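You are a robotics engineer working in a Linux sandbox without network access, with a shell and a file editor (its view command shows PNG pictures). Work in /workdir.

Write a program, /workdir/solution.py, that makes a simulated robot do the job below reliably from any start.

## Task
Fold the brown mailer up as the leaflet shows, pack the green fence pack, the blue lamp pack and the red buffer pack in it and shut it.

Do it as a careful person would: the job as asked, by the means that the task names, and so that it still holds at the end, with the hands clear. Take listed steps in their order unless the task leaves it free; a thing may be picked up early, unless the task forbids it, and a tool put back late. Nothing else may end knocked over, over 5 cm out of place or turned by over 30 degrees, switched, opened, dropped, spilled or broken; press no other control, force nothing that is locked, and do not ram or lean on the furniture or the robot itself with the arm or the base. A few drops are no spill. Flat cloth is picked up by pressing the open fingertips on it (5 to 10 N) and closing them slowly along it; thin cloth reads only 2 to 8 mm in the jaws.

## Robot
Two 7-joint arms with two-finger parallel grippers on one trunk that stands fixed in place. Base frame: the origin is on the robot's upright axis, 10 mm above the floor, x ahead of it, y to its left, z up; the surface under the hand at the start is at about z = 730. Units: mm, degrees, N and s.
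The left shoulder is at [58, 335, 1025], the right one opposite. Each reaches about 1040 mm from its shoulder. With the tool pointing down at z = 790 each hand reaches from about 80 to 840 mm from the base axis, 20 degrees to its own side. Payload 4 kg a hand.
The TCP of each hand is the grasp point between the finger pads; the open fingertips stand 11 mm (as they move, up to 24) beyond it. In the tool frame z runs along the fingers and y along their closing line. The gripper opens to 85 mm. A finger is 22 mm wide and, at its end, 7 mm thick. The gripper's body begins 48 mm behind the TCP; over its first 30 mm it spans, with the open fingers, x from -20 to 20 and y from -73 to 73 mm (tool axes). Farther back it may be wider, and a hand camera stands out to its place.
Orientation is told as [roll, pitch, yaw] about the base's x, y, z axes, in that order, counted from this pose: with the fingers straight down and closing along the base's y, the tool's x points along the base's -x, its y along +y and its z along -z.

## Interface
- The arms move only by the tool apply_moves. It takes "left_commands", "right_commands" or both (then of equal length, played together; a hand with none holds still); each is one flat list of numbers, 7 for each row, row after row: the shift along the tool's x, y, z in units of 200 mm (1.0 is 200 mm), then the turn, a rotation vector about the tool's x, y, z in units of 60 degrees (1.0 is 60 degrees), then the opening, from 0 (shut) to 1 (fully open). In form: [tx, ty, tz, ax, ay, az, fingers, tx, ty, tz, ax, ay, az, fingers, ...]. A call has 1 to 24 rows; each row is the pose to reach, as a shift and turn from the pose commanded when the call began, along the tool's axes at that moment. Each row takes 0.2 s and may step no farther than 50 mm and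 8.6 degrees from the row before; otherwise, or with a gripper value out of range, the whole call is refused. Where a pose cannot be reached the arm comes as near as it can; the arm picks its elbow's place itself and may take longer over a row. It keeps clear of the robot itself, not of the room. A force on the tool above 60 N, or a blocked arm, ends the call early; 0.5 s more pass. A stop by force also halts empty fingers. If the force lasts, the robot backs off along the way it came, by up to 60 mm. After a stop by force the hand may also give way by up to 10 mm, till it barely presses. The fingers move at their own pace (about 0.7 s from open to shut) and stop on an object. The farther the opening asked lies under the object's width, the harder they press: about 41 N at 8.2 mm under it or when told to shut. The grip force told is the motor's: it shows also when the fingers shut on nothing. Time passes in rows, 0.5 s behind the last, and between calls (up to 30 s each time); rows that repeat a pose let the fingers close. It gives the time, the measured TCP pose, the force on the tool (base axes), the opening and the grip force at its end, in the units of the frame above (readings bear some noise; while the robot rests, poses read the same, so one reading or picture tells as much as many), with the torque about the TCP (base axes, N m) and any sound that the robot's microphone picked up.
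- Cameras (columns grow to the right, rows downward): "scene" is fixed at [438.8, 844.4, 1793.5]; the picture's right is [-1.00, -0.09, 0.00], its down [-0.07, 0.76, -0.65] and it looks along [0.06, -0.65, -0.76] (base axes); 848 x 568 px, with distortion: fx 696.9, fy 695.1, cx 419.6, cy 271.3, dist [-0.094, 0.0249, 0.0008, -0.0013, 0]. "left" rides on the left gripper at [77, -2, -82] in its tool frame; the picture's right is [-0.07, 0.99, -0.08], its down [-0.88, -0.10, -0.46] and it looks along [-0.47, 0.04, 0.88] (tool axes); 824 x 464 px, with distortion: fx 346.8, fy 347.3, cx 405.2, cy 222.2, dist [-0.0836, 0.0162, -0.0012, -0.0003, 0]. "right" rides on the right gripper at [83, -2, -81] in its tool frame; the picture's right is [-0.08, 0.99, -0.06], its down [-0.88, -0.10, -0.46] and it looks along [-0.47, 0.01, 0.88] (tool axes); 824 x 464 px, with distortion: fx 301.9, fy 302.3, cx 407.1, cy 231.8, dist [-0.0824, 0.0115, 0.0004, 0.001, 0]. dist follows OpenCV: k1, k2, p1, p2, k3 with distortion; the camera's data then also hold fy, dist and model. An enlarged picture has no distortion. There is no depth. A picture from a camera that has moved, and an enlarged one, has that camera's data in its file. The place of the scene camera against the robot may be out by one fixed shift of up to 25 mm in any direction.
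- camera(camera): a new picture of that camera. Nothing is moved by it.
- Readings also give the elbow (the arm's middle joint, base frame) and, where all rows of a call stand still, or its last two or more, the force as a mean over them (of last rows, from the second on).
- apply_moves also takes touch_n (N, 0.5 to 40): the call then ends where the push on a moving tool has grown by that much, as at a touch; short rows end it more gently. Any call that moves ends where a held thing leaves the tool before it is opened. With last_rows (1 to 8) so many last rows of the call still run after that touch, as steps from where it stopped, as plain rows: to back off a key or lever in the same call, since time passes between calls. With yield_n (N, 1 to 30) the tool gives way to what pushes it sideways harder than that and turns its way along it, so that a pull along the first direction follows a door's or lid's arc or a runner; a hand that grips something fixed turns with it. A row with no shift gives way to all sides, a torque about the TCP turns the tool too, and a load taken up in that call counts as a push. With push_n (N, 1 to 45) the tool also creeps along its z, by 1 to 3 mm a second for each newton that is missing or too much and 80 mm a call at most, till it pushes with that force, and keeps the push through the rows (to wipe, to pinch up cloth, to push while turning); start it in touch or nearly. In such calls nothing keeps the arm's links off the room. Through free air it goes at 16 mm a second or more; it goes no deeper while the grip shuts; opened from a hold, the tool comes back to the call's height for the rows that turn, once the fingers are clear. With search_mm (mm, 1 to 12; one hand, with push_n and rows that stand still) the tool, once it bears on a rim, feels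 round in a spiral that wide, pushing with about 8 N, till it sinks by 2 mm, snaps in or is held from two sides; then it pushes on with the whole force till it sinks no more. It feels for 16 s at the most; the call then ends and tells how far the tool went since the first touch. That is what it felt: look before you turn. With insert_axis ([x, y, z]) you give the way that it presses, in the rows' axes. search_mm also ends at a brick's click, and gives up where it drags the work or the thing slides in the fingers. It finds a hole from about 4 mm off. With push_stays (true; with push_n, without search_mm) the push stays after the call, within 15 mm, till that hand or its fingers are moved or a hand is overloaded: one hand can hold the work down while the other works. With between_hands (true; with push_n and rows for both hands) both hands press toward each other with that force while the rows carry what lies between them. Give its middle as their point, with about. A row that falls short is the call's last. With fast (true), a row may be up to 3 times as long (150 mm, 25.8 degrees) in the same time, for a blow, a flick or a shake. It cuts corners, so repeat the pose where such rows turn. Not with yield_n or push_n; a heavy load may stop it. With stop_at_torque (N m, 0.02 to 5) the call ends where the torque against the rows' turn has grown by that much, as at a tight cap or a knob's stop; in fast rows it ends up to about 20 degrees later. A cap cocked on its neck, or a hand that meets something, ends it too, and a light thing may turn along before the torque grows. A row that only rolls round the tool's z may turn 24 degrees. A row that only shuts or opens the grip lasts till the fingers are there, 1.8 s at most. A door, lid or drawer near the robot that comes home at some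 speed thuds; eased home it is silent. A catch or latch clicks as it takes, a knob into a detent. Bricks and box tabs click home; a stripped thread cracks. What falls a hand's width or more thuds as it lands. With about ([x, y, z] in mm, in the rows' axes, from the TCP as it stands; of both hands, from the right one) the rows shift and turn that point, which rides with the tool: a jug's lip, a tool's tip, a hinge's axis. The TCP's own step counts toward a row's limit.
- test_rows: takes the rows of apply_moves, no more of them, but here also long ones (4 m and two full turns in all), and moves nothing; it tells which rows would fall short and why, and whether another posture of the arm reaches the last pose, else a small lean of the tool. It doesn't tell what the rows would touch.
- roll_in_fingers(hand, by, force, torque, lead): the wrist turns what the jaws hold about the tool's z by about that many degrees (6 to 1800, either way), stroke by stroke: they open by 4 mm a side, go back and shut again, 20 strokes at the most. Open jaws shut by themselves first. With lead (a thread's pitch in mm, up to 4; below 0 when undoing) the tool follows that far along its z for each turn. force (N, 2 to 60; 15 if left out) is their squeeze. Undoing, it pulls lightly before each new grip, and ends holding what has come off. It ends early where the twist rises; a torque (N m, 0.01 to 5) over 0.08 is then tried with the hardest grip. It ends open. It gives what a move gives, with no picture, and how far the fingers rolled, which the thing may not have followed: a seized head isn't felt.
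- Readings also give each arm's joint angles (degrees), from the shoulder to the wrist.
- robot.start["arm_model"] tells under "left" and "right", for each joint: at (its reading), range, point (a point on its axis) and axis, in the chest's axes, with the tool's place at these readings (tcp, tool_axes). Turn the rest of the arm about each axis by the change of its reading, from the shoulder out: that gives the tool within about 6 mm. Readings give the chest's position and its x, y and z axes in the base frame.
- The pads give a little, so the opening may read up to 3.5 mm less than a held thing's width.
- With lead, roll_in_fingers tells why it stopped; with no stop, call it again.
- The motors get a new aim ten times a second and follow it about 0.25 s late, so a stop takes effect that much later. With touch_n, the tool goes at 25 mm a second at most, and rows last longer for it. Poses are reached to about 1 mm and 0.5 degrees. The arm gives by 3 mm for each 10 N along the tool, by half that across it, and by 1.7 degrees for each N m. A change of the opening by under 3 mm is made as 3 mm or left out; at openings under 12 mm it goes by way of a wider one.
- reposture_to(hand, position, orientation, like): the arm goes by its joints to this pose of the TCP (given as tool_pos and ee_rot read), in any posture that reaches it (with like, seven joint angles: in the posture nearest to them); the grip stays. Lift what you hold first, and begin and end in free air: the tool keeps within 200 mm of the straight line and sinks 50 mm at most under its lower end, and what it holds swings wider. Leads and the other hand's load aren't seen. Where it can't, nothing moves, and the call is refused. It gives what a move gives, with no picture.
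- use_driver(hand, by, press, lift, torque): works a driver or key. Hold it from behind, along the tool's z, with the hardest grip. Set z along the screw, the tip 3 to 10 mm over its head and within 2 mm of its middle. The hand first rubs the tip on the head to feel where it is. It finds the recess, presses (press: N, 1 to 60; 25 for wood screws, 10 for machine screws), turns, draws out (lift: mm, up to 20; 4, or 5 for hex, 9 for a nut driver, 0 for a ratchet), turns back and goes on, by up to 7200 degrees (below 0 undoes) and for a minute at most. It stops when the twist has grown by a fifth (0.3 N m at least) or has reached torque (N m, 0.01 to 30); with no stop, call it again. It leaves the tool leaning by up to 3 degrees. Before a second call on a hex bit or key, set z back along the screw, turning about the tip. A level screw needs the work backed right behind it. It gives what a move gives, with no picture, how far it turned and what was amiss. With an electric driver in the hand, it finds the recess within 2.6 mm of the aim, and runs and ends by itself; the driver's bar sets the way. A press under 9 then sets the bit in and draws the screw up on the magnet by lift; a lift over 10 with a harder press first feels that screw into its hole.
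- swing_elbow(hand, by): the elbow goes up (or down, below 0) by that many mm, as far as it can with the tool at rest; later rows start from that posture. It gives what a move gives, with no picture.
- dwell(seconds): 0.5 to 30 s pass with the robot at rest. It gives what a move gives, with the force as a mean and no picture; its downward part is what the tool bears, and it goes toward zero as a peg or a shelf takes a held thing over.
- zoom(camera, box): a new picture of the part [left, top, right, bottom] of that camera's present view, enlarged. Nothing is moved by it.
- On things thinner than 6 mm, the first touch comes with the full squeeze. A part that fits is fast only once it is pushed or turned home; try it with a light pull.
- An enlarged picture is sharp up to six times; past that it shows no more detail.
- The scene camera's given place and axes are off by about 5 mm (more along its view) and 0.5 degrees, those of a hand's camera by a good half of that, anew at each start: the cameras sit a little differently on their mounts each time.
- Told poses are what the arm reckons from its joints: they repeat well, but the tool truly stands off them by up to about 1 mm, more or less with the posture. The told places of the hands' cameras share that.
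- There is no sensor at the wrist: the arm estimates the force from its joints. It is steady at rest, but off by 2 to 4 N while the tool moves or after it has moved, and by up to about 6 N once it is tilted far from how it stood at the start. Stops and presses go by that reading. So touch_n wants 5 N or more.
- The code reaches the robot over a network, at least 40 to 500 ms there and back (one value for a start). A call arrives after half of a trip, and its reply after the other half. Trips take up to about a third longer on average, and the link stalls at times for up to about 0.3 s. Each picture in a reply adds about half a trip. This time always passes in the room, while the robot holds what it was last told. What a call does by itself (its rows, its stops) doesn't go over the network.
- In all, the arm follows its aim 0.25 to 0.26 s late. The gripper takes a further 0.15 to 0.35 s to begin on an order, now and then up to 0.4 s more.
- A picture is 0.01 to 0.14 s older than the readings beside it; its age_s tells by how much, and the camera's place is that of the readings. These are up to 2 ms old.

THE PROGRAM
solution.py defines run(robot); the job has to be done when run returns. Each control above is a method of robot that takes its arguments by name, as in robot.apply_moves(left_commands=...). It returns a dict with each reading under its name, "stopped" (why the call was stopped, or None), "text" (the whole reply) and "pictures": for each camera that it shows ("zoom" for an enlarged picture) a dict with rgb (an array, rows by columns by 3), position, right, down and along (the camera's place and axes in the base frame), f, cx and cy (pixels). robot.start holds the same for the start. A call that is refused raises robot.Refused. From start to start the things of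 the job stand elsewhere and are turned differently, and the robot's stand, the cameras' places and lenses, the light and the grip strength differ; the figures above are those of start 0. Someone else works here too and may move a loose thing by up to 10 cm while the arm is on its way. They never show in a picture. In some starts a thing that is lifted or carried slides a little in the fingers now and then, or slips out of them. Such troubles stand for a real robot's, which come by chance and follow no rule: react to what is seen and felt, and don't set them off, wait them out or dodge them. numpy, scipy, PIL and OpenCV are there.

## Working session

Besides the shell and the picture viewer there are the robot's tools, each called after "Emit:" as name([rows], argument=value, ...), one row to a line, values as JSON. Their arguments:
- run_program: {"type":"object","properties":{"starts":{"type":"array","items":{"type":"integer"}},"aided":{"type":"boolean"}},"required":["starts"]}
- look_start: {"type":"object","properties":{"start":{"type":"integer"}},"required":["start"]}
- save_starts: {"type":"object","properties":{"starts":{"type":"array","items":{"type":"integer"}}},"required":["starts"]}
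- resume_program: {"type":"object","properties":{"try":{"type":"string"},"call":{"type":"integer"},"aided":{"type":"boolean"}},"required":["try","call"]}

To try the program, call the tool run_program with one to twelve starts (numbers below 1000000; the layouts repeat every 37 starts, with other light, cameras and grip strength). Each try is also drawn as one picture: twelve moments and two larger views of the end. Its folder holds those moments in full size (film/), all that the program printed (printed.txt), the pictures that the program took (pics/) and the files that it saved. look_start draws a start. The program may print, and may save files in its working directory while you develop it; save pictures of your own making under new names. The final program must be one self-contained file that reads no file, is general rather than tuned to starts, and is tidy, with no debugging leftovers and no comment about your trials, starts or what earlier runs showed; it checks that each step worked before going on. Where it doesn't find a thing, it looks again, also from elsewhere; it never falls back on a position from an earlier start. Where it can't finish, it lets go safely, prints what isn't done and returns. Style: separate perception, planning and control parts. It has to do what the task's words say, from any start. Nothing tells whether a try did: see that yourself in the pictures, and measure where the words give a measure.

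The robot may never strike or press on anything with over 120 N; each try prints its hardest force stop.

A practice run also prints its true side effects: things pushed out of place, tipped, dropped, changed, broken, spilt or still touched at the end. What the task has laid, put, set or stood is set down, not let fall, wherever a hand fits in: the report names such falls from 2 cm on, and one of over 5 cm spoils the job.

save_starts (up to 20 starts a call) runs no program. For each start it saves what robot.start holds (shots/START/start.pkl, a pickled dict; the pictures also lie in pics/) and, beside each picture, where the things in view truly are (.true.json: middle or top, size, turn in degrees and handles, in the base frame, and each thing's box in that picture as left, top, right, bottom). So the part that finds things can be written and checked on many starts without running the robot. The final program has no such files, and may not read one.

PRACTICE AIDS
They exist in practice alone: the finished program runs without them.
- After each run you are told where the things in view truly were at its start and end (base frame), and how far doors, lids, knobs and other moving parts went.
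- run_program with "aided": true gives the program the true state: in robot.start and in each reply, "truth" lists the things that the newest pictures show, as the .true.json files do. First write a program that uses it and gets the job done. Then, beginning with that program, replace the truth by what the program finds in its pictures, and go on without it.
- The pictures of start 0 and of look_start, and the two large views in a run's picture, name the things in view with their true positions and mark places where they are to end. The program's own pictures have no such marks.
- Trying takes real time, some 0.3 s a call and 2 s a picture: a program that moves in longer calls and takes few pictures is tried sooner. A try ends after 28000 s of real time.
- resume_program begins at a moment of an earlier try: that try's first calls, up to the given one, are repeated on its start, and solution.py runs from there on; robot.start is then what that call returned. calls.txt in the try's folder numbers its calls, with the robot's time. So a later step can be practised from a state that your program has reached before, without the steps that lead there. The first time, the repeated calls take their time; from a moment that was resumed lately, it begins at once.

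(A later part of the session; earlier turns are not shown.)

Emit:
run_program(starts=[1,77,78,56], aided=true)

```text
start 1: the program ran to its end; ended at 967 s after 402 calls; force stops 0; side effects: none; picture: runs/081_start1/film.png
truly, at the start (base frame, mm): brown mailer middle [547.0, 126.0, 746.0], turned -149.0 degrees; green fence pack middle [471.0, 398.0, 752.0], turned -43.0 degrees; brown mailer inside top [549.0, 122.0, 747.0], turned -149.0 degrees; blue lamp pack middle [534.0, -269.0, 752.0], turned 99.0 degrees; red buffer pack middle [347.0, 400.0, 752.0], turned 105.0 degrees; brown mailer left front ear middle [603.0, 277.0, 746.0], turned to -0.0 degrees (shut 90.0, open 0.0); brown mailer front wall middle [494.0, 212.0, 746.0], turned to 0.0 degrees (shut 90.0, open 0.0); red plug middle [571.0, 514.0, 751.0], turned 166.0 degrees; brown mailer right back ear middle [491.0, -25.0, 746.0], turned to 0.0 degrees (shut 90.0, open 0.0); blue plug middle [472.0, 531.0, 751.0], turned 123.0 degrees; brown mailer right lid wing middle [553.0, -106.0, 746.0], turned to 0.0 degrees (shut 90.0, open 0.0); yellow plug middle [528.0, 558.0, 751.0], turned -69.0 degrees; brown mailer right wall top middle [398.0, 35.0, 746.0], turned to 0.0 degrees (shut 90.0, open 0.0); brown mailer right inner wall middle [365.0, 15.0, 746.0], turned to -0.0 degrees (shut 90.0, open 0.0); brown mailer right outer wall middle [431.0, 55.0, 746.0], turned to -0.0 degrees (shut 90.0, open 0.0); brown mailer left outer wall middle [663.0, 197.0, 746.0], turned to 0.0 degrees (shut 90.0, open 0.0)
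truly, at the end (base frame, mm): brown mailer right wall top middle [511.0, -34.0, 816.0], turned to 93.3 degrees (shut 90.0, open 0.0); brown mailer left wall top middle [491.0, 159.0, 816.0], turned to 93.5 degrees (shut 90.0, open 0.0); brown mailer right outer wall middle [511.0, -38.0, 781.0], turned to 89.6 degrees (shut 90.0, open 0.0); brown mailer left outer wall middle [491.0, 162.0, 781.0], turned to 89.6 degrees (shut 90.0, open 0.0); brown mailer right lid wing middle [511.0, -25.0, 788.0], turned to 93.5 degrees (shut 90.0, open 0.0); brown mailer left lid wing middle [493.0, 150.0, 788.0], turned to 92.7 degrees (shut 90.0, open 0.0); brown mailer right inner wall middle [510.0, -31.0, 781.0], turned to 86.1 degrees (shut 90.0, open 0.0); brown mailer left inner wall middle [492.0, 155.0, 781.0], turned to 85.9 degrees (shut 90.0, open 0.0); brown mailer lid middle [501.0, 62.0, 814.0], turned to 91.0 degrees (shut 90.0, open 0.0); brown mailer back wall middle [566.0, 69.0, 781.0], turned to 91.1 degrees (shut 90.0, open 0.0); brown mailer front wall middle [435.0, 56.0, 781.0], turned to 89.3 degrees (shut 90.0, open 0.0); brown mailer tuck flap middle [438.0, 56.0, 780.0], turned to 88.7 degrees (shut 90.0, open 0.0); red plug middle [571.0, 514.0, 751.0], turned 166.0 degrees; blue plug middle [472.0, 531.0, 751.0], turned 123.0 degrees; yellow plug middle [528.0, 558.0, 751.0], turned -69.0 degrees; green plug middle [601.0, 577.0, 751.0], turned -147.0 degrees
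truly, parts that move: brown mailer left front ear turns from 90 (shut) to 0 (open) degrees: -0 at the start, -20.6 to 142.6 on the way, 89.6 at the end; brown mailer front wall turns from 90 (shut) to 0 (open) degrees: 0 at the start, 0 to 143.9 on the way, 89.3 at the end; brown mailer right back ear turns from 90 (shut) to 0 (open) degrees: 0 at the start, -13.8 to 149.6 on the way, 89.6 at the end; brown mailer right lid wing turns from 90 (shut) to 0 (open) degrees: 0 at the start, 0 to 157.2 on the way, 93.5 at the end; brown mailer right wall top turns from 90 (shut) to 0 (open) degrees: 0 at the start, 0 to 99.6 on the way, 93.3 at the end; brown mailer right inner wall turns from 90 (shut) to 0 (open) degrees: -0 at the start, -0 to 99.1 on the way, 86.1 at the end; brown mailer right outer wall turns from 90 (shut) to 0 (open) degrees: -0 at the start, -0 to 90.3 on the way, 89.6 at the end; brown mailer left outer wall turns from 90 (shut) to 0 (open) degrees: 0 at the start, 0 to 90.3 on the way, 89.6 at the end
x=547 y=126 yaw=-149 L=201 W=132 H=71 [ 0.1  0.2 -0.2  0.4  0.6  0.8]
 1a@44 F=85 ; 2a@68 B=47 lid=1 lw=1 rw=7 ; 3a@81 B=82 lid=1 ; 4a@88 ; 4a@102 B=80 x=507 y=59 yaw=-90 ; 5a@119 B=74 lfe=84 lbe=88 ; 6a@135 rfe=84 rbe=89 ; 7a@154 F=83 lo=41 ; 8a@173 ro=41 ; 10a@187 B=82 ; 10a@220 F=89 B=88 ro=90 rt=94 ri~90 click; 11a@247 F~88 B=89 lo=90 lt=95 li=85 click; 12a@271 ; 13a@295 ; 14a@320 ; 15a@344 lid~-2 tuck=61 ; 16a@361 lw=93 ; 17a@379 rw=94 ; 18a@402 lid=91(+23) tuck=89 ;The mailer is folded, packed and shut.

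start 77: the program ran to its end; ended at 932 s after 428 calls; force stops 0; side effects: none; picture: runs/081_start77/film.png
truly, at the start (base frame, mm): brown mailer middle [484.0, 88.0, 746.0], turned -114.0 degrees; green fence pack middle [464.0, 444.0, 753.0], turned -73.0 degrees; brown mailer inside top [487.0, 87.0, 747.0], turned -114.0 degrees; blue lamp pack middle [439.0, -224.0, 752.0], turned -99.0 degrees; red buffer pack middle [326.0, 451.0, 753.0], turned -67.0 degrees; brown mailer right front ear middle [343.0, 8.0, 746.0], turned to -0.0 degrees (shut 90.0, open 0.0); brown mailer right outer wall middle [425.0, -44.0, 746.0], turned to -0.0 degrees (shut 90.0, open 0.0); brown mailer right wall top middle [408.0, -80.0, 746.0], turned to 0.0 degrees (shut 90.0, open 0.0); brown mailer right inner wall middle [392.0, -116.0, 746.0], turned to 0.0 degrees (shut 90.0, open 0.0); brown mailer front wall middle [395.0, 128.0, 746.0], turned to 0.0 degrees (shut 90.0, open 0.0); blue plug middle [520.0, 599.0, 751.0], turned 77.0 degrees; brown mailer left inner wall middle [575.0, 293.0, 746.0], turned to 0.0 degrees (shut 90.0, open 0.0); brown mailer left front ear middle [450.0, 247.0, 746.0], turned to -0.0 degrees (shut 90.0, open 0.0); brown mailer right back ear middle [518.0, -71.0, 746.0], turned to 0.0 degrees (shut 90.0, open 0.0); brown mailer left wall top middle [559.0, 257.0, 746.0], turned to 0.0 degrees (shut 90.0, open 0.0); yellow plug middle [526.0, 642.0, 751.0], turned 101.0 degrees
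truly, at the end (base frame, mm): brown mailer right wall top middle [523.0, -72.0, 819.0], turned to 92.5 degrees (shut 90.0, open 0.0); brown mailer left wall top middle [510.0, 136.0, 819.0], turned to 93.4 degrees (shut 90.0, open 0.0); brown mailer right outer wall middle [523.0, -75.0, 783.0], turned to 89.6 degrees (shut 90.0, open 0.0); brown mailer left outer wall middle [510.0, 140.0, 783.0], turned to 89.6 degrees (shut 90.0, open 0.0); brown mailer right lid wing middle [523.0, -62.0, 789.0], turned to 93.1 degrees (shut 90.0, open 0.0); brown mailer left lid wing middle [512.0, 127.0, 789.0], turned to 93.0 degrees (shut 90.0, open 0.0); brown mailer right inner wall middle [522.0, -68.0, 783.0], turned to 86.9 degrees (shut 90.0, open 0.0); brown mailer left inner wall middle [510.0, 133.0, 783.0], turned to 86.1 degrees (shut 90.0, open 0.0); brown mailer lid middle [517.0, 32.0, 817.0], turned to 91.2 degrees (shut 90.0, open 0.0); brown mailer back wall middle [576.0, 36.0, 783.0], turned to 91.0 degrees (shut 90.0, open 0.0); brown mailer front wall middle [456.0, 29.0, 782.0], turned to 89.3 degrees (shut 90.0, open 0.0); brown mailer tuck flap middle [459.0, 29.0, 781.0], turned to 88.5 degrees (shut 90.0, open 0.0); green t-shirt middle [717.0, -353.0, 776.0], its own corners (two of the hem, then the upper outer ends) [[794.0, -338.0, 746.0], [724.0, -356.0, 745.0], [655.0, -261.0, 745.0], [781.0, -422.0, 745.0]], the middle of its top edge [631.0, -341.0, 749.0], 20% lying open; blue plug middle [520.0, 599.0, 751.0], turned 77.0 degrees; red plug middle [618.0, 596.0, 751.0], turned -165.0 degrees; mailer leaflet middle [934.0, 168.0, 877.0], turned -78.0 degrees
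truly, parts that move: brown mailer right front ear turns from 90 (shut) to 0 (open) degrees: -0 at the start, -17.6 to 151.5 on the way, 89.5 at the end; brown mailer right outer wall turns from 90 (shut) to 0 (open) degrees: -0 at the start, -0 to 90.3 on the way, 89.6 at the end; brown mailer right wall top turns from 90 (shut) to 0 (open) degrees: 0 at the start, 0 to 99.6 on the way, 92.5 at the end; brown mailer right inner wall turns from 90 (shut) to 0 (open) degrees: 0 at the start, 0 to 99.5 on the way, 86.9 at the end; brown mailer front wall turns from 90 (shut) to 0 (open) degrees: 0 at the start, 0 to 142.9 on the way, 89.3 at the end; brown mailer left inner wall turns from 90 (shut) to 0 (open) degrees: 0 at the start, -0.2 to 99.2 on the way, 86.1 at the end; brown mailer left front ear turns from 90 (shut) to 0 (open) degrees: -0 at the start, -17.6 to 151.5 on the way, 89.5 at the end; brown mailer right back ear turns from 90 (shut) to 0 (open) degrees: 0 at the start, -8 to 151 on the way, 89.5 at the end
x=483 y=88 yaw=-114 L=215 W=121 H=74 [-0.8  0.3 -0.1 -0.2 -0.2  0.2]
 1a@43 F=85 ; 2a@69 F=82 B=46 lid=1 lw~2 rw=8 ; 3a@82 B=80 lid=1 ; 4a@89 ; 4a@102 B=77 x=565 y=70 yaw=-90 ; 5a@118 B=73 lfe=90 lbe=89 ; 6a@134 rfe=90 rbe=90 ; 7a@153 F=83 lo=40 ; 8a@172 ro=41 ; 9a@179 ; 9a@191 x=503 y=29 yaw=-90 ; 10a@206 B=81 ; 10a@237 F=89 B=88 ro=90 rt=94 ri=86 click; 11a@264 F~87 B=89 lo=90 lt=94 li=85 click; 12a@289 ; 13a@313 ; 14a@344 ; 15a@368 lid=-1 tuck=60 ; 16a@385 lw=93 ; 17a@403 rw=93 ; 18a@428 lid=91(+24) tuck=88 ;The mailer is folded, packed and shut.

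start 78: the program ran to its end; ended at 831 s after 405 calls; force stops 0; side effects: none; picture: runs/081_start78/film.png
truly, at the start (base frame, mm): brown mailer middle [386.0, -65.0, 746.0], turned -79.0 degrees; green fence pack middle [320.0, 275.0, 753.0], turned -82.0 degrees; brown mailer inside top [391.0, -64.0, 748.0], turned -79.0 degrees; blue lamp pack middle [390.0, 289.0, 752.0], turned -79.0 degrees; red buffer pack middle [333.0, -420.0, 752.0], turned -64.0 degrees; brown mailer right back ear middle [511.0, -174.0, 746.0], turned to 0.0 degrees (shut 90.0, open 0.0); brown mailer right wall top middle [421.0, -238.0, 746.0], turned to 0.0 degrees (shut 90.0, open 0.0); brown mailer right outer wall middle [414.0, -201.0, 746.0], turned to 0.0 degrees (shut 90.0, open 0.0); brown mailer right inner wall middle [428.0, -274.0, 746.0], turned to 0.0 degrees (shut 90.0, open 0.0); brown mailer right lid wing middle [608.0, -142.0, 746.0], turned to 0.0 degrees (shut 90.0, open 0.0); brown mailer left back ear middle [459.0, 83.0, 746.0], turned to 0.0 degrees (shut 90.0, open 0.0); brown mailer left wall top middle [352.0, 107.0, 746.0], turned to 0.0 degrees (shut 90.0, open 0.0); brown mailer left inner wall middle [344.0, 143.0, 746.0], turned to 0.0 degrees (shut 90.0, open 0.0); brown mailer back wall middle [486.0, -45.0, 746.0], turned to -0.0 degrees (shut 90.0, open 0.0); brown mailer left outer wall middle [359.0, 71.0, 746.0], turned to 0.0 degrees (shut 90.0, open 0.0); brown mailer left lid wing middle [561.0, 91.0, 746.0], turned to 0.0 degrees (shut 90.0, open 0.0)
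truly, at the end (base frame, mm): brown mailer right wall top middle [492.0, -133.0, 814.0], turned to 93.0 degrees (shut 90.0, open 0.0); brown mailer left wall top middle [490.0, 70.0, 814.0], turned to 90.8 degrees (shut 90.0, open 0.0); brown mailer right outer wall middle [492.0, -136.0, 781.0], turned to 89.6 degrees (shut 90.0, open 0.0); brown mailer left outer wall middle [490.0, 73.0, 781.0], turned to 89.6 degrees (shut 90.0, open 0.0); brown mailer right lid wing middle [493.0, -123.0, 787.0], turned to 92.8 degrees (shut 90.0, open 0.0); brown mailer left lid wing middle [491.0, 61.0, 787.0], turned to 92.6 degrees (shut 90.0, open 0.0); brown mailer right inner wall middle [492.0, -129.0, 780.0], turned to 86.4 degrees (shut 90.0, open 0.0); brown mailer left inner wall middle [490.0, 66.0, 781.0], turned to 88.6 degrees (shut 90.0, open 0.0); brown mailer lid middle [491.0, -31.0, 812.0], turned to 90.9 degrees (shut 90.0, open 0.0); red plug middle [619.0, 314.0, 751.0], turned 3.0 degrees; blue plug middle [441.0, 362.0, 751.0], turned 63.0 degrees; green plug middle [579.0, 373.0, 751.0], turned 105.0 degrees; brown mailer back wall middle [558.0, -31.0, 780.0], turned to 91.1 degrees (shut 90.0, open 0.0); yellow plug middle [538.0, 404.0, 751.0], turned 73.0 degrees; brown mailer tuck flap middle [425.0, -32.0, 779.0], turned to 88.8 degrees (shut 90.0, open 0.0); brown mailer front wall middle [422.0, -32.0, 780.0], turned to 89.2 degrees (shut 90.0, open 0.0)
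truly, parts that move: brown mailer right back ear turns from 90 (shut) to 0 (open) degrees: 0 at the start, -7.5 to 151.3 on the way, 89.6 at the end; brown mailer right wall top turns from 90 (shut) to 0 (open) degrees: 0 at the start, 0 to 99.6 on the way, 93 at the end; brown mailer right outer wall turns from 90 (shut) to 0 (open) degrees: 0 at the start, 0 to 90.4 on the way, 89.6 at the end; brown mailer right inner wall turns from 90 (shut) to 0 (open) degrees: 0 at the start, -0.1 to 99.6 on the way, 86.4 at the end; brown mailer right lid wing turns from 90 (shut) to 0 (open) degrees: 0 at the start, 0 to 155.6 on the way, 92.8 at the end; brown mailer left back ear turns from 90 (shut) to 0 (open) degrees: 0 at the start, -7.5 to 148.9 on the way, 89.6 at the end; brown mailer left wall top turns from 90 (shut) to 0 (open) degrees: 0 at the start, -0.1 to 99.5 on the way, 90.8 at the end; brown mailer left inner wall turns from 90 (shut) to 0 (open) degrees: 0 at the start, 0 to 98.8 on the way, 88.6 at the end
   ! 15 right hand OOR: row 4 (row 4: joint 1, 6 at its end (1 is at the shoulder); short by 4.0 mm and 1.0 degrees)
x=386 y=-65 yaw=-79 L=209 W=136 H=68 [-0.1 -0.   0.1  0.4 -0.4 -0. ]
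 1a@43 F=85 ; 2a@68 B=47 lid~1 lw=4 rw=1 ; 3a@82 B=79 lid=1 ; 4a@89 ; 4a@103 B=77 x=486 y=-28 yaw=-90 ; 5a@121 F=79 B=74 lfe=90 lbe=88 ; 6a@138 rfe=90 rbe=90 ; 7a@157 F=83 lo=41 ; 8a@176 ro=41 ; 10a@190 B=80 ; 10a@222 F=89 B=88 lo=90 lt=92 li~92 click; 11a@250 F~88 B=89 ro=90 rt=94 ri=85 click; 12a@275 ; 13a@298 ; 14a@323 ; 15a@347 lid~-2 tuck=60 ; 16a@364 lw=93 ; 17a@382 rw=93 ; 18a@405 lid=91(+8) tuck=89 ;The mailer is folded, packed and shut.

start 56: the program ran to its end; ended at 783 s after 398 calls; force stops 0; side effects: none; picture: runs/081_start56/film.png
truly, at the start (base frame, mm): brown mailer middle [515.0, -13.0, 743.0], turned -103.0 degrees; green fence pack middle [534.0, -325.0, 749.0], turned 155.0 degrees; brown mailer inside top [519.0, -14.0, 744.0], turned -103.0 degrees; blue lamp pack middle [382.0, 306.0, 750.0], turned 89.0 degrees; red buffer pack middle [464.0, 337.0, 749.0], turned -88.0 degrees; brown mailer left inner wall middle [563.0, 195.0, 743.0], turned to 0.0 degrees (shut 90.0, open 0.0); brown mailer left front ear middle [448.0, 139.0, 743.0], turned to -0.0 degrees (shut 90.0, open 0.0); brown mailer left wall top middle [555.0, 160.0, 743.0], turned to 0.0 degrees (shut 90.0, open 0.0); brown mailer left outer wall middle [546.0, 123.0, 743.0], turned to 0.0 degrees (shut 90.0, open 0.0); brown mailer right wall top middle [475.0, -185.0, 743.0], turned to 0.0 degrees (shut 90.0, open 0.0); brown mailer right outer wall middle [484.0, -149.0, 743.0], turned to 0.0 degrees (shut 90.0, open 0.0); brown mailer right inner wall middle [467.0, -220.0, 743.0], turned to 0.0 degrees (shut 90.0, open 0.0); blue plug middle [546.0, 464.0, 748.0], turned 102.0 degrees; brown mailer right front ear middle [388.0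, -119.0, 743.0], turned to -0.0 degrees (shut 90.0, open 0.0); yellow plug middle [578.0, 486.0, 748.0], turned 103.0 degrees; brown mailer right back ear middle [582.0, -164.0, 743.0], turned to 0.0 degrees (shut 90.0, open 0.0)
truly, at the end (base frame, mm): brown mailer right wall top middle [532.0, -89.0, 810.0], turned to 90.4 degrees (shut 90.0, open 0.0); brown mailer left wall top middle [526.0, 116.0, 810.0], turned to 93.2 degrees (shut 90.0, open 0.0); brown mailer right outer wall middle [532.0, -92.0, 777.0], turned to 89.6 degrees (shut 90.0, open 0.0); brown mailer right lid wing middle [533.0, -79.0, 783.0], turned to 92.8 degrees (shut 90.0, open 0.0); brown mailer left outer wall middle [526.0, 120.0, 777.0], turned to 89.6 degrees (shut 90.0, open 0.0); brown mailer left lid wing middle [528.0, 107.0, 783.0], turned to 92.4 degrees (shut 90.0, open 0.0); brown mailer right inner wall middle [532.0, -85.0, 777.0], turned to 89.0 degrees (shut 90.0, open 0.0); brown mailer left inner wall middle [526.0, 112.0, 777.0], turned to 86.2 degrees (shut 90.0, open 0.0); brown mailer lid middle [529.0, 14.0, 808.0], turned to 90.9 degrees (shut 90.0, open 0.0); brown mailer back wall middle [595.0, 15.0, 777.0], turned to 91.1 degrees (shut 90.0, open 0.0); brown mailer tuck flap middle [465.0, 12.0, 775.0], turned to 88.8 degrees (shut 90.0, open 0.0); brown mailer front wall middle [462.0, 12.0, 776.0], turned to 89.2 degrees (shut 90.0, open 0.0); blue plug middle [546.0, 464.0, 748.0], turned 102.0 degrees; red plug middle [663.0, 429.0, 748.0], turned 36.0 degrees; yellow plug middle [578.0, 486.0, 748.0], turned 103.0 degrees; green plug middle [674.0, 473.0, 748.0], turned -87.0 degrees
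truly, parts that move: brown mailer left inner wall turns from 90 (shut) to 0 (open) degrees: 0 at the start, -0.1 to 98.8 on the way, 86.2 at the end; brown mailer left front ear turns from 90 (shut) to 0 (open) degrees: -0 at the start, -13.5 to 150.7 on the way, 89.6 at the end; brown mailer left wall top turns from 90 (shut) to 0 (open) degrees: 0 at the start, 0 to 99.2 on the way, 93.2 at the end; brown mailer left outer wall turns from 90 (shut) to 0 (open) degrees: 0 at the start, 0 to 90.3 on the way, 89.6 at the end; brown mailer right wall top turns from 90 (shut) to 0 (open) degrees: 0 at the start, -0.2 to 98.4 on the way, 90.4 at the end; brown mailer right outer wall turns from 90 (shut) to 0 (open) degrees: 0 at the start, 0 to 90.4 on the way, 89.6 at the end; brown mailer right inner wall turns from 90 (shut) to 0 (open) degrees: 0 at the start, 0 to 99.3 on the way, 89 at the end; brown mailer right front ear turns from 90 (shut) to 0 (open) degrees: -0 at the start, -13.5 to 150.6 on the way, 89.6 at the end
x=517 y=-13 yaw=-103 L=211 W=134 H=67 [ 1.9  0.1 -0.1  0.   0.2 -0.5]
 1a@41 F=84 ; 2a@66 B=47 lid~1 lw=1 rw=7 x=518(+3) ; 3a@79 B=81 lid=1 x=517(+2) ; 4a@86 x=517(+2) ; 4a@98 B=78 x=518 y=10 yaw=-90 ; 5a@114 F=78 B=74 lfe=89 lbe=88 x=519(+2) ; 6a@131 rfe=89 rbe=91 ; 7a@149 F=83 lo=41 ; 8a@167 ro=41 ; 10a@181 B=81 x=525(+2) ; 10a@214 F=89 B=88 ro=90 rt=92 ri~90 x=526(+2) click; 11a@242 F=89 B=89 lo=90 lt=94 li~90 click; 12a@267 ; 13a@291 ; 14a@314 ; 15a@338 lid~-2 tuck=60 ; 16a@355 lw=92 x=530(+2) ; 17a@373 rw=93 ; 18a@398 lid=91(+22) tuck=89 ;The mailer is folded, packed and shut.
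```

```bash
cd /workdir && cp -r src tmp/src_081
```

```text
(no output)
```

```bash
cd /workdir && cat src/00_head.py src/10_perception.py
```

```text
"""Fold a roll-end mailer from its flat blank, put three packs in it and shut it.

The file has five parts: geometry, perception, planning, control and the job itself.
Lengths are in mm, angles in degrees and forces in N.

The mailer's frame has its origin on the table under the middle of the floor panel, with u along
the front wall (to the right), v toward the lid and z up.  A side is -1 (left) or +1 (right).
"""
import re
from collections import namedtuple
from contextlib import suppress
from functools import lru_cache, partial
from itertools import product

import cv2
import numpy as np
from scipy.optimize import least_squares
from scipy.spatial.transform import Rotation

# ======================================================================================
# Geometry
# ======================================================================================

U, V, Z = np.eye(3)
SIDES = (-1, 1)
HAND = {-1: "left", 1: "right"}
WALLS = {"front": -1, "back": 1}
OPEN = 85.0           # full opening of the jaws
REACH = 880           # farther from the base axis than this, a hand cannot pick anything up
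CAMERA = np.array([80, 0, -82])   # about where a hand camera sits in the tool frame
SQUARE = -90          # yaw of a mailer whose front wall faces the robot

CARD = 3.0            # thickness of the card
WALL_TOP = 7.2        # width of the strip on top of a side wall
EAR_INSET = 3.3       # from the side crease in to the ears' creases
WING_INSET = 11.3     # from the side crease in to the wings' creases
LID_SHORT = 3.7       # the lid is this much shorter than the floor is wide
TUCK_SHORT = 6.3      # the tuck flap is this much shorter than the walls are high
WING_SHORT = 9.0      # and so is a wing
EAR_SHORT = 4.3       # an ear ends this far from the middle of its side
PACK_HEIGHT = 16.5    # about how thick a pack is


def sin(degrees):
    return np.sin(np.radians(degrees))


def cos(degrees):
    return np.cos(np.radians(degrees))


def unit(vector):
    return np.asarray(vector, float) / np.linalg.norm(vector)


def rot(axis, degrees):
    """Rotation matrix about a unit axis."""
    return cv2.Rodrigues(np.asarray(axis, float) * np.radians(degrees))[0]


def turn_of(matrix):
    """Rotation vector of a matrix, in degrees."""
    return Rotation.from_matrix(matrix).as_rotvec(degrees=True)


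def tip_length(gap):
    """How far the fingertips stand beyond the TCP at this opening."""
    return np.sqrt(57.15 ** 2 - (0.4875 * gap - 4.9) ** 2) - 32.94


# A hand's TCP, its axes, its opening and the force that its fingertips are to exert there.
Pose = namedtuple("Pose", "p R gap push", defaults=(np.zeros(3),))
Panel = namedtuple("Panel", "parent hinge axis outline")


@lru_cache(maxsize=8)
def blank_panels(length, width, height):
    """The convex panels of the flat blank by name, each after the one it hangs on."""
    a, b, h = length / 2, width / 2, height
    panels = {}

    def add(name, parent, hinge, outward, sideways, corners):
        hinge = np.array([*hinge, CARD / 2])
        outline = np.array([hinge + out * outward + across * sideways for out, across in corners])
        panels[name] = Panel(parent, hinge, np.cross(outward, Z), outline)

    def mirrored(*corners):
        return list(corners) + [(out, -across) for out, across in reversed(corners)]

    wall, lid, deep = a - EAR_INSET, a - WING_INSET, width - LID_SHORT
    tuck, ear, wing = h - TUCK_SHORT, b - EAR_SHORT, h - WING_SHORT
    add("floor", None, (0, -b), V, U, mirrored((0, a), (width, a)))
    add("front", "floor", (0, -b), -V, U, mirrored((0, wall), (h - 0.5, wall)))
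    add("back", "floor", (0, b), V, U, mirrored((0, wall), (h, wall)))
    add("lid", "back", (0, b + h), V, U, mirrored((0, lid), (deep, lid)))
    add("tuck", "lid", (0, b + h + deep), V, U,
        mirrored((0, lid - 4.2), (tuck - 16.5, lid - 4.9), (tuck - 5, lid - 9.9), (tuck, lid - 21.4)))
    for k, side in HAND.items():
        for name, s in WALLS.items():
            add(f"{side} {name} ear", name, (k * wall, s * b), k * U, s * V,
                [(0, 2), (ear, 2), (ear, h - 18.3), (0.56 * ear, h - 4.6), (0, h - 2.3)])
        add(f"{side} outer", "floor", (k * a, 0), k * U, V, mirrored((0, b + 1.4), (h, b + 1.4)))
        add(f"{side} top", f"{side} outer", (k * (a + h), 0), k * U, V, mirrored((0, b + 1.4), (WALL_TOP, b + 1.4)))
        add(f"{side} inner", f"{side} top", (k * (a + h + WALL_TOP), 0), k * U, V,
            mirrored((0, b - 2.8), (h - 2.3, b - 5.8)))
        add(f"{side} wing", "lid", (k * lid, b + h), k * U, V,
            [(0, 2.4), (0.3 * wing, 0.045 * width), (0.65 * wing, 0.18 * width), (wing, 0.43 * width),
             (wing, 0.74 * width), (0, deep - 5.6)])
    return panels


def ear_keys(k):
    return [f"{HAND[k]} {wall} ear" for wall in WALLS]


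def side_keys(k):
    return [f"{HAND[k]} {part}" for part in ("outer", "top", "inner")]


def flat_mailer(**values):
    """A mailer's state: its place (x, y, z, yaw), its size (L, W, H) and each crease's angle."""
    return {**dict.fromkeys(blank_panels(values["L"], values["W"], values["H"]), 0.0), **values}


def posed_panels(state):
    """The outline and the normal of each panel in the base frame."""
    placed = {None: (rot(Z, state["yaw"]), np.array([state["x"], state["y"], state["z"]]))}
    posed = {}
    for name, panel in blank_panels(state["L"], state["W"], state["H"]).items():
        turn, shift = placed[panel.parent]
        if state[name]:
            fold = rot(panel.axis, state[name])
            turn, shift = turn @ fold, shift + turn @ (panel.hinge - fold @ panel.hinge)
        placed[name] = turn, shift
        posed[name] = panel.outline @ turn.T + shift, turn[:, 2]
    return posed


# ======================================================================================
# Perception
# ======================================================================================

COARSE = 4            # the overlap search works on pictures shrunk by this factor
PLACE = {"x": 8, "y": 8, "yaw": 4}   # about how far a step may shift the mailer
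PACK_COLOURS = {"green": (-0.3, 0.42), "blue": (-0.95, -0.05), "red": (0.8, -0.3)}   # warmth and greenness

Pack = namedtuple("Pack", "x y z yaw pitch length width height")
Blob = namedtuple("Blob", "outline labelled plain")
Edges = namedtuple("Edges", "panel first second share pixel normal")


def chroma(rgb):
    """Warmth (red over blue) and greenness of each pixel, neither of which depends on shade."""
    red, green, blue = np.moveaxis(np.log(rgb + 4), -1, 0)
    return np.stack([red - blue, green - (red + blue) / 2], -1)


def colour_cast(rgb):
    """The commonest chroma in a wide view, which is that of the grey table and room."""
    smooth = cv2.GaussianBlur(rgb.astype(np.float32), (0, 0), 1.5)
    values = chroma(smooth)[(smooth.min(2) > 50) & (smooth.max(2) < 245)]
    edges = np.linspace(-0.3, 0.3, 61)
    counts = cv2.GaussianBlur(np.histogram2d(*values.T, bins=[edges, edges])[0], (0, 0), 1.5)
    counts *= np.exp(-(edges[:-1, None] / 0.2) ** 2)
    return edges[list(np.unravel_index(counts.argmax(), counts.shape))] + 0.005


def sample(image, pixels):
    """Bilinear samples of an image at a two-dimensional array of pixels; zero outside it."""
    pixels = pixels.astype(np.float32)
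    return cv2.remap(image, pixels[..., 0], pixels[..., 1], cv2.INTER_LINEAR)


def mount_keys(hand):
    """Names, in a state, of the shift and turn that correct a hand camera's given place."""
    return [f"{hand} camera {part}" for part in ("x", "y", "z", "rx", "ry", "rz")]


class View:
    """A hand camera's picture, with the parts of it that show card."""

    def __init__(self, hand, picture, cast, tool):
        self.hand = hand
        self.origin = np.array(picture["position"], float)
        self.axes = np.array([picture["right"], picture["down"], picture["along"]], float).T
        self.focal = np.array([picture["f"], picture.get("fy", picture["f"])])
        self.centre = np.array([picture["cx"], picture["cy"]])
        self.dist = np.array(picture.get("dist", np.zeros(5)), float)
        self.rgb = picture["rgb"].astype(np.float32)
        smooth = cv2.GaussianBlur(self.rgb, (0, 0), 1.0)
        self.warm, self.green = np.moveaxis(chroma(smooth) - cast.astype(np.float32), -1, 0)
        brown = np.abs(self.green - 0.04 * self.warm) < 0.05 + 0.15 * self.warm
        self.card = (np.clip(self.warm / 0.15 - 0.4, 0, 1) * brown).astype(np.float32)
        self.redness = self.rgb[..., 0] - np.float32(np.exp(cast[0])) * self.rgb[..., 2]
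        self.clear = self.clear_of_fingers(tool)
        self.votes = cv2.resize((2 * self.card - 1) * self.clear, None, fx=1 / COARSE, fy=1 / COARSE,
                                interpolation=cv2.INTER_AREA)

    def clear_of_fingers(self, tool):
        rows, columns = self.card.shape
        grid = np.stack(np.meshgrid(np.arange(2, columns, 4), np.arange(2, rows, 4)), -1)
        start, rays = self.rays(grid.reshape(-1, 2), {})
        start, rays = (start - tool.p) @ tool.R, rays @ tool.R
        hidden = np.zeros(len(rays), bool)
        for x in (-13, -5, 5, 13, 22):
            _, y, z = (start + rays * (x - start[0]) / np.minimum(rays[:, :1], -1e-6)).T
            back, out = tip_length(tool.gap) - z, np.abs(y) - tool.gap / 2
            hidden |= (back > (35 if x > 13 else -3)) & (out > np.minimum(-3, 33 - back)) & (out < 14 + 0.4 * back)
        clear = (~hidden).reshape(grid.shape[:2]).astype(np.float32)
        return cv2.resize(clear, (columns, rows), interpolation=cv2.INTER_NEAREST)

    def place(self, state):
        mount = np.array([state.get(key, 0.0) for key in mount_keys(self.hand)])
        return self.origin + self.axes @ mount[:3], self.axes @ rot(mount[3:], 1)

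    def project(self, points, state):
        origin, axes = self.place(state)
        local = (points - origin) @ axes
        x, y = np.moveaxis(local[..., :2] / np.maximum(local[..., 2:], 10), -1, 0)
        k1, k2, p1, p2, k3 = self.dist
        r2 = np.minimum(x * x + y * y, 4)
        radial = 1 + r2 * (k1 + r2 * (k2 + r2 * k3)) + 2 * (p1 * y + p2 * x)
        return self.centre + self.focal * np.stack([x * radial + p2 * r2, y * radial + p1 * r2], -1)

    def rays(self, pixels, state):
        origin, axes = self.place(state)
        flat = (np.asarray(pixels, float) - self.centre) / self.focal
        flat = cv2.undistortPoints(flat[:, None], np.eye(3), self.dist)[:, 0]
        return origin, np.c_[flat, np.ones(len(flat))] @ axes.T

    def on_level(self, pixels, z, state):
        """Where the rays of these pixels meet the level plane at height z."""
        origin, rays = self.rays(pixels, state)
        return origin + rays * (z - origin[2]) / np.minimum(rays[:, 2:], -1e-3)


def slab_corners(view, posed):
    """Corners of all panels as slabs: the face that the camera sees and the lit part of the cut edge."""
    corners = []
    for outline, normal in posed.values():
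        toward = normal * np.sign((view.origin - outline[0]) @ normal)
        corners += [outline + toward * CARD / 2, outline + toward * CARD * 0.2]
    return np.concatenate(corners)


def panel_hulls(view, state, posed):
    """Pixels of the slabs' corners and, for each panel, the indices of those that outline it."""
    pixels = view.project(slab_corners(view, posed), state)
    hulls, first = [], 0
    for outline, _ in posed.values():
        own = pixels[first:first + 2 * len(outline)].astype(np.float32)
        hulls.append(first + cv2.convexHull(own, returnPoints=False).ravel())
        first += len(own)
    return pixels, hulls


def overlap(state, views):
    """Card pixels less other pixels that the mailer would cover in this state."""
    posed, total = posed_panels(state), 0.0
    for view in views:
        pixels, hulls = panel_hulls(view, state, posed)
        pixels = np.round(((pixels + 0.5) / COARSE - 0.5) * 16).astype(np.int32)
        mask = np.zeros(view.votes.shape, np.uint8)
        for hull in hulls:
            cv2.fillConvexPoly(mask, pixels[hull], 1, shift=4)
        total += view.votes[mask > 0].sum()
    return total


def climb(state, views, steps, levels=4):
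    """Coarse pattern search for the best overlap; steps gives the first stride of each free value."""
    best = overlap(state, views)
    for level in range(levels):
        for _ in range(12):
            before = best
            for key, step in steps.items():
                for sign in SIDES:
                    trial = {**state, key: state[key] + sign * step / 2 ** level}
                    score = overlap(trial, views)
                    if score > best:
                        state, best = trial, score
                        break
            if best == before:
                break
    return state


def visible_edges(view, state, against_card=False):
    """Points along the panels' outlines that stand against the room, or also against farther card."""
    posed = posed_panels(state)
    pixels, hulls = panel_hulls(view, state, posed)
    first, second = np.concatenate(hulls), np.concatenate([np.roll(hull, -1) for hull in hulls])
    owner = np.repeat(np.arange(len(hulls)), [len(hull) for hull in hulls])
    along = pixels[second] - pixels[first]
    length = np.linalg.norm(along, axis=1) + 1e-9
    normal = along[:, ::-1] * [1, -1] / length[:, None]
    counts = np.minimum(length // 5, 60).astype(int)
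    edge = np.repeat(np.arange(len(first)), counts)
    share = np.concatenate([(np.arange(count) + 0.5) / max(count, 1) for count in counts])[:, None]
    edges = Edges(owner[edge], first[edge], second[edge], share, pixels[first[edge]] + share * along[edge], normal[edge])

    starts = np.searchsorted(owner, np.arange(len(hulls)))
    covered = np.zeros((len(edge), len(hulls)), bool)
    for out in (1.5, 5):
        beyond = (edges.pixel + out * edges.normal) @ normal.T - (pixels[first] * normal).sum(1)
        covered |= np.maximum.reduceat(beyond, starts, axis=1) < 0
    if against_card:
        sight = edge_points(view, posed, edges) - view.origin
        distance = np.linalg.norm(sight, axis=1)
        for index, (outline, facing) in enumerate(posed.values()):
            reach = (outline[0] - view.origin) @ facing / (sight @ facing + 1e-9)
            covered[:, index] &= (reach - 1) * distance < 8
    keep = ~covered.any(1) & (sample(view.clear, edges.pixel[None])[0] > 0.99)
    return Edges(*(field[keep] for field in edges))


def edge_points(view, posed, edges):
    corners = slab_corners(view, posed)
    return corners[edges.first] * (1 - edges.share) + corners[edges.second] * edges.share


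def edge_offsets(view, edges, reach):
    """How many pixels outward of each point the card really ends; NaN where no end is found."""
    if not len(edges.pixel):
        return np.zeros(0)
    steps = np.arange(-reach - 4, reach + 5)
    lines = edges.pixel[:, None] + steps[:, None] * edges.normal[:, None]
    card, clear, redness = (np.lib.stride_tricks.sliding_window_view(sample(image, lines), 9, axis=1)
                            for image in (view.card, view.clear, view.redness))
    drop = (card[..., :4].mean(2) - card[..., 5:].mean(2)) * (clear.min(2) > 0.99)
    rows, best = np.arange(len(lines)), (drop - 0.25 * np.abs(steps[4:-4]) / (reach + 4)).argmax(1)
    profile = redness[rows, best]
    inside, outside = profile[:, :2].mean(1), profile[:, -2:].mean(1)
    filled = (profile[:, 2:-2].sum(1) - 5 * outside) / np.maximum(inside - outside, 1)
    found = (drop[rows, best] > 0.55) & (np.abs(filled - 2.5) < 2.5)
    return np.where(found, best - reach + filled - 2.5, np.nan)


def refine(state, views, spreads, prior=None, reaches=(10, 5, 3, 3)):
    """Fit the values named in spreads to the card's outline; a spread is how far its value may be off."""
    keys, spread = list(spreads), np.array(list(spreads.values()), float)
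    expected = np.array([(prior or state)[key] for key in keys])
    for reach in reaches:
        matches = []
        for view in views:
            edges = visible_edges(view, state)
            matches.append((view, edges, edge_offsets(view, edges, reach)))

        def misfit(trial):
            posed = posed_panels(trial)
            errors = np.concatenate([
                ((view.project(edge_points(view, posed, edges), trial) - edges.pixel) * edges.normal).sum(1) - offsets
                for view, edges, offsets in matches])
            return errors[np.isfinite(errors)]

        errors = misfit(state)
        slopes = np.stack([(misfit({**state, key: state[key] + 0.01}) - errors) / 0.01 for key in keys], 1)
        values, change = np.array([state[key] for key in keys]), np.zeros(len(keys))
        for scale in np.geomspace(reach / 2, max(reach / 8, 0.6), 5):
            weighted = slopes.T / (1 + ((errors + slopes @ change) / scale) ** 2)
            change = np.linalg.solve(weighted @ slopes + np.diag(4 / spread ** 2),
                                     4 * (expected - values) / spread ** 2 - weighted @ errors)
        state = {**state, **dict(zip(keys, values + change))}
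    return state


def support(state, views):
    """The share of the outline at which the pictures really show the card's end."""
    hits = np.concatenate([np.abs(edge_offsets(view, visible_edges(view, state), 3)) < 2.5 for view in views])
    return hits.sum() / (len(hits) + 1)


def find_blank(state, views):
    """Rough place of the flat blank from nothing but its height and about its size."""
    seeds = []
    for view in views:
        count, labels, stats, _ = cv2.connectedComponentsWithStats((view.votes > 0.5).astype(np.uint8))
        for label in 1 + np.argsort(-stats[1:count, cv2.CC_STAT_AREA])[:2]:
            pixels = (np.argwhere(labels == label)[:, ::-1] + 0.5) * COARSE
            middle = np.percentile(view.on_level(pixels, state["z"], state), [3, 97], axis=0).mean(0)
            for yaw in range(-180, 180, 20):
                x, y, _ = middle - rot(Z, yaw) @ V * 80
                seeds.append({**state, "x": x, "y": y, "yaw": yaw})
    seeds.sort(key=lambda seed: -overlap(seed, views))
    found = [climb(seed, views, {"x": 32, "y": 32, "yaw": 12}, levels=3) for seed in seeds[:8]]
    return max(found, key=lambda one: overlap(one, views), default=None)
```

```bash
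cd /workdir && ls -d runs/045* | head -20; ls runs/045_start0/pics 2>/dev/null | head -40; ls runs/001*/pics | head -20
```

```text
runs/045_start1
runs/045_start10
runs/045_start13
runs/045_start2
runs/045_start4ls: cannot access 'runs/001*/pics': No such file or directory
```

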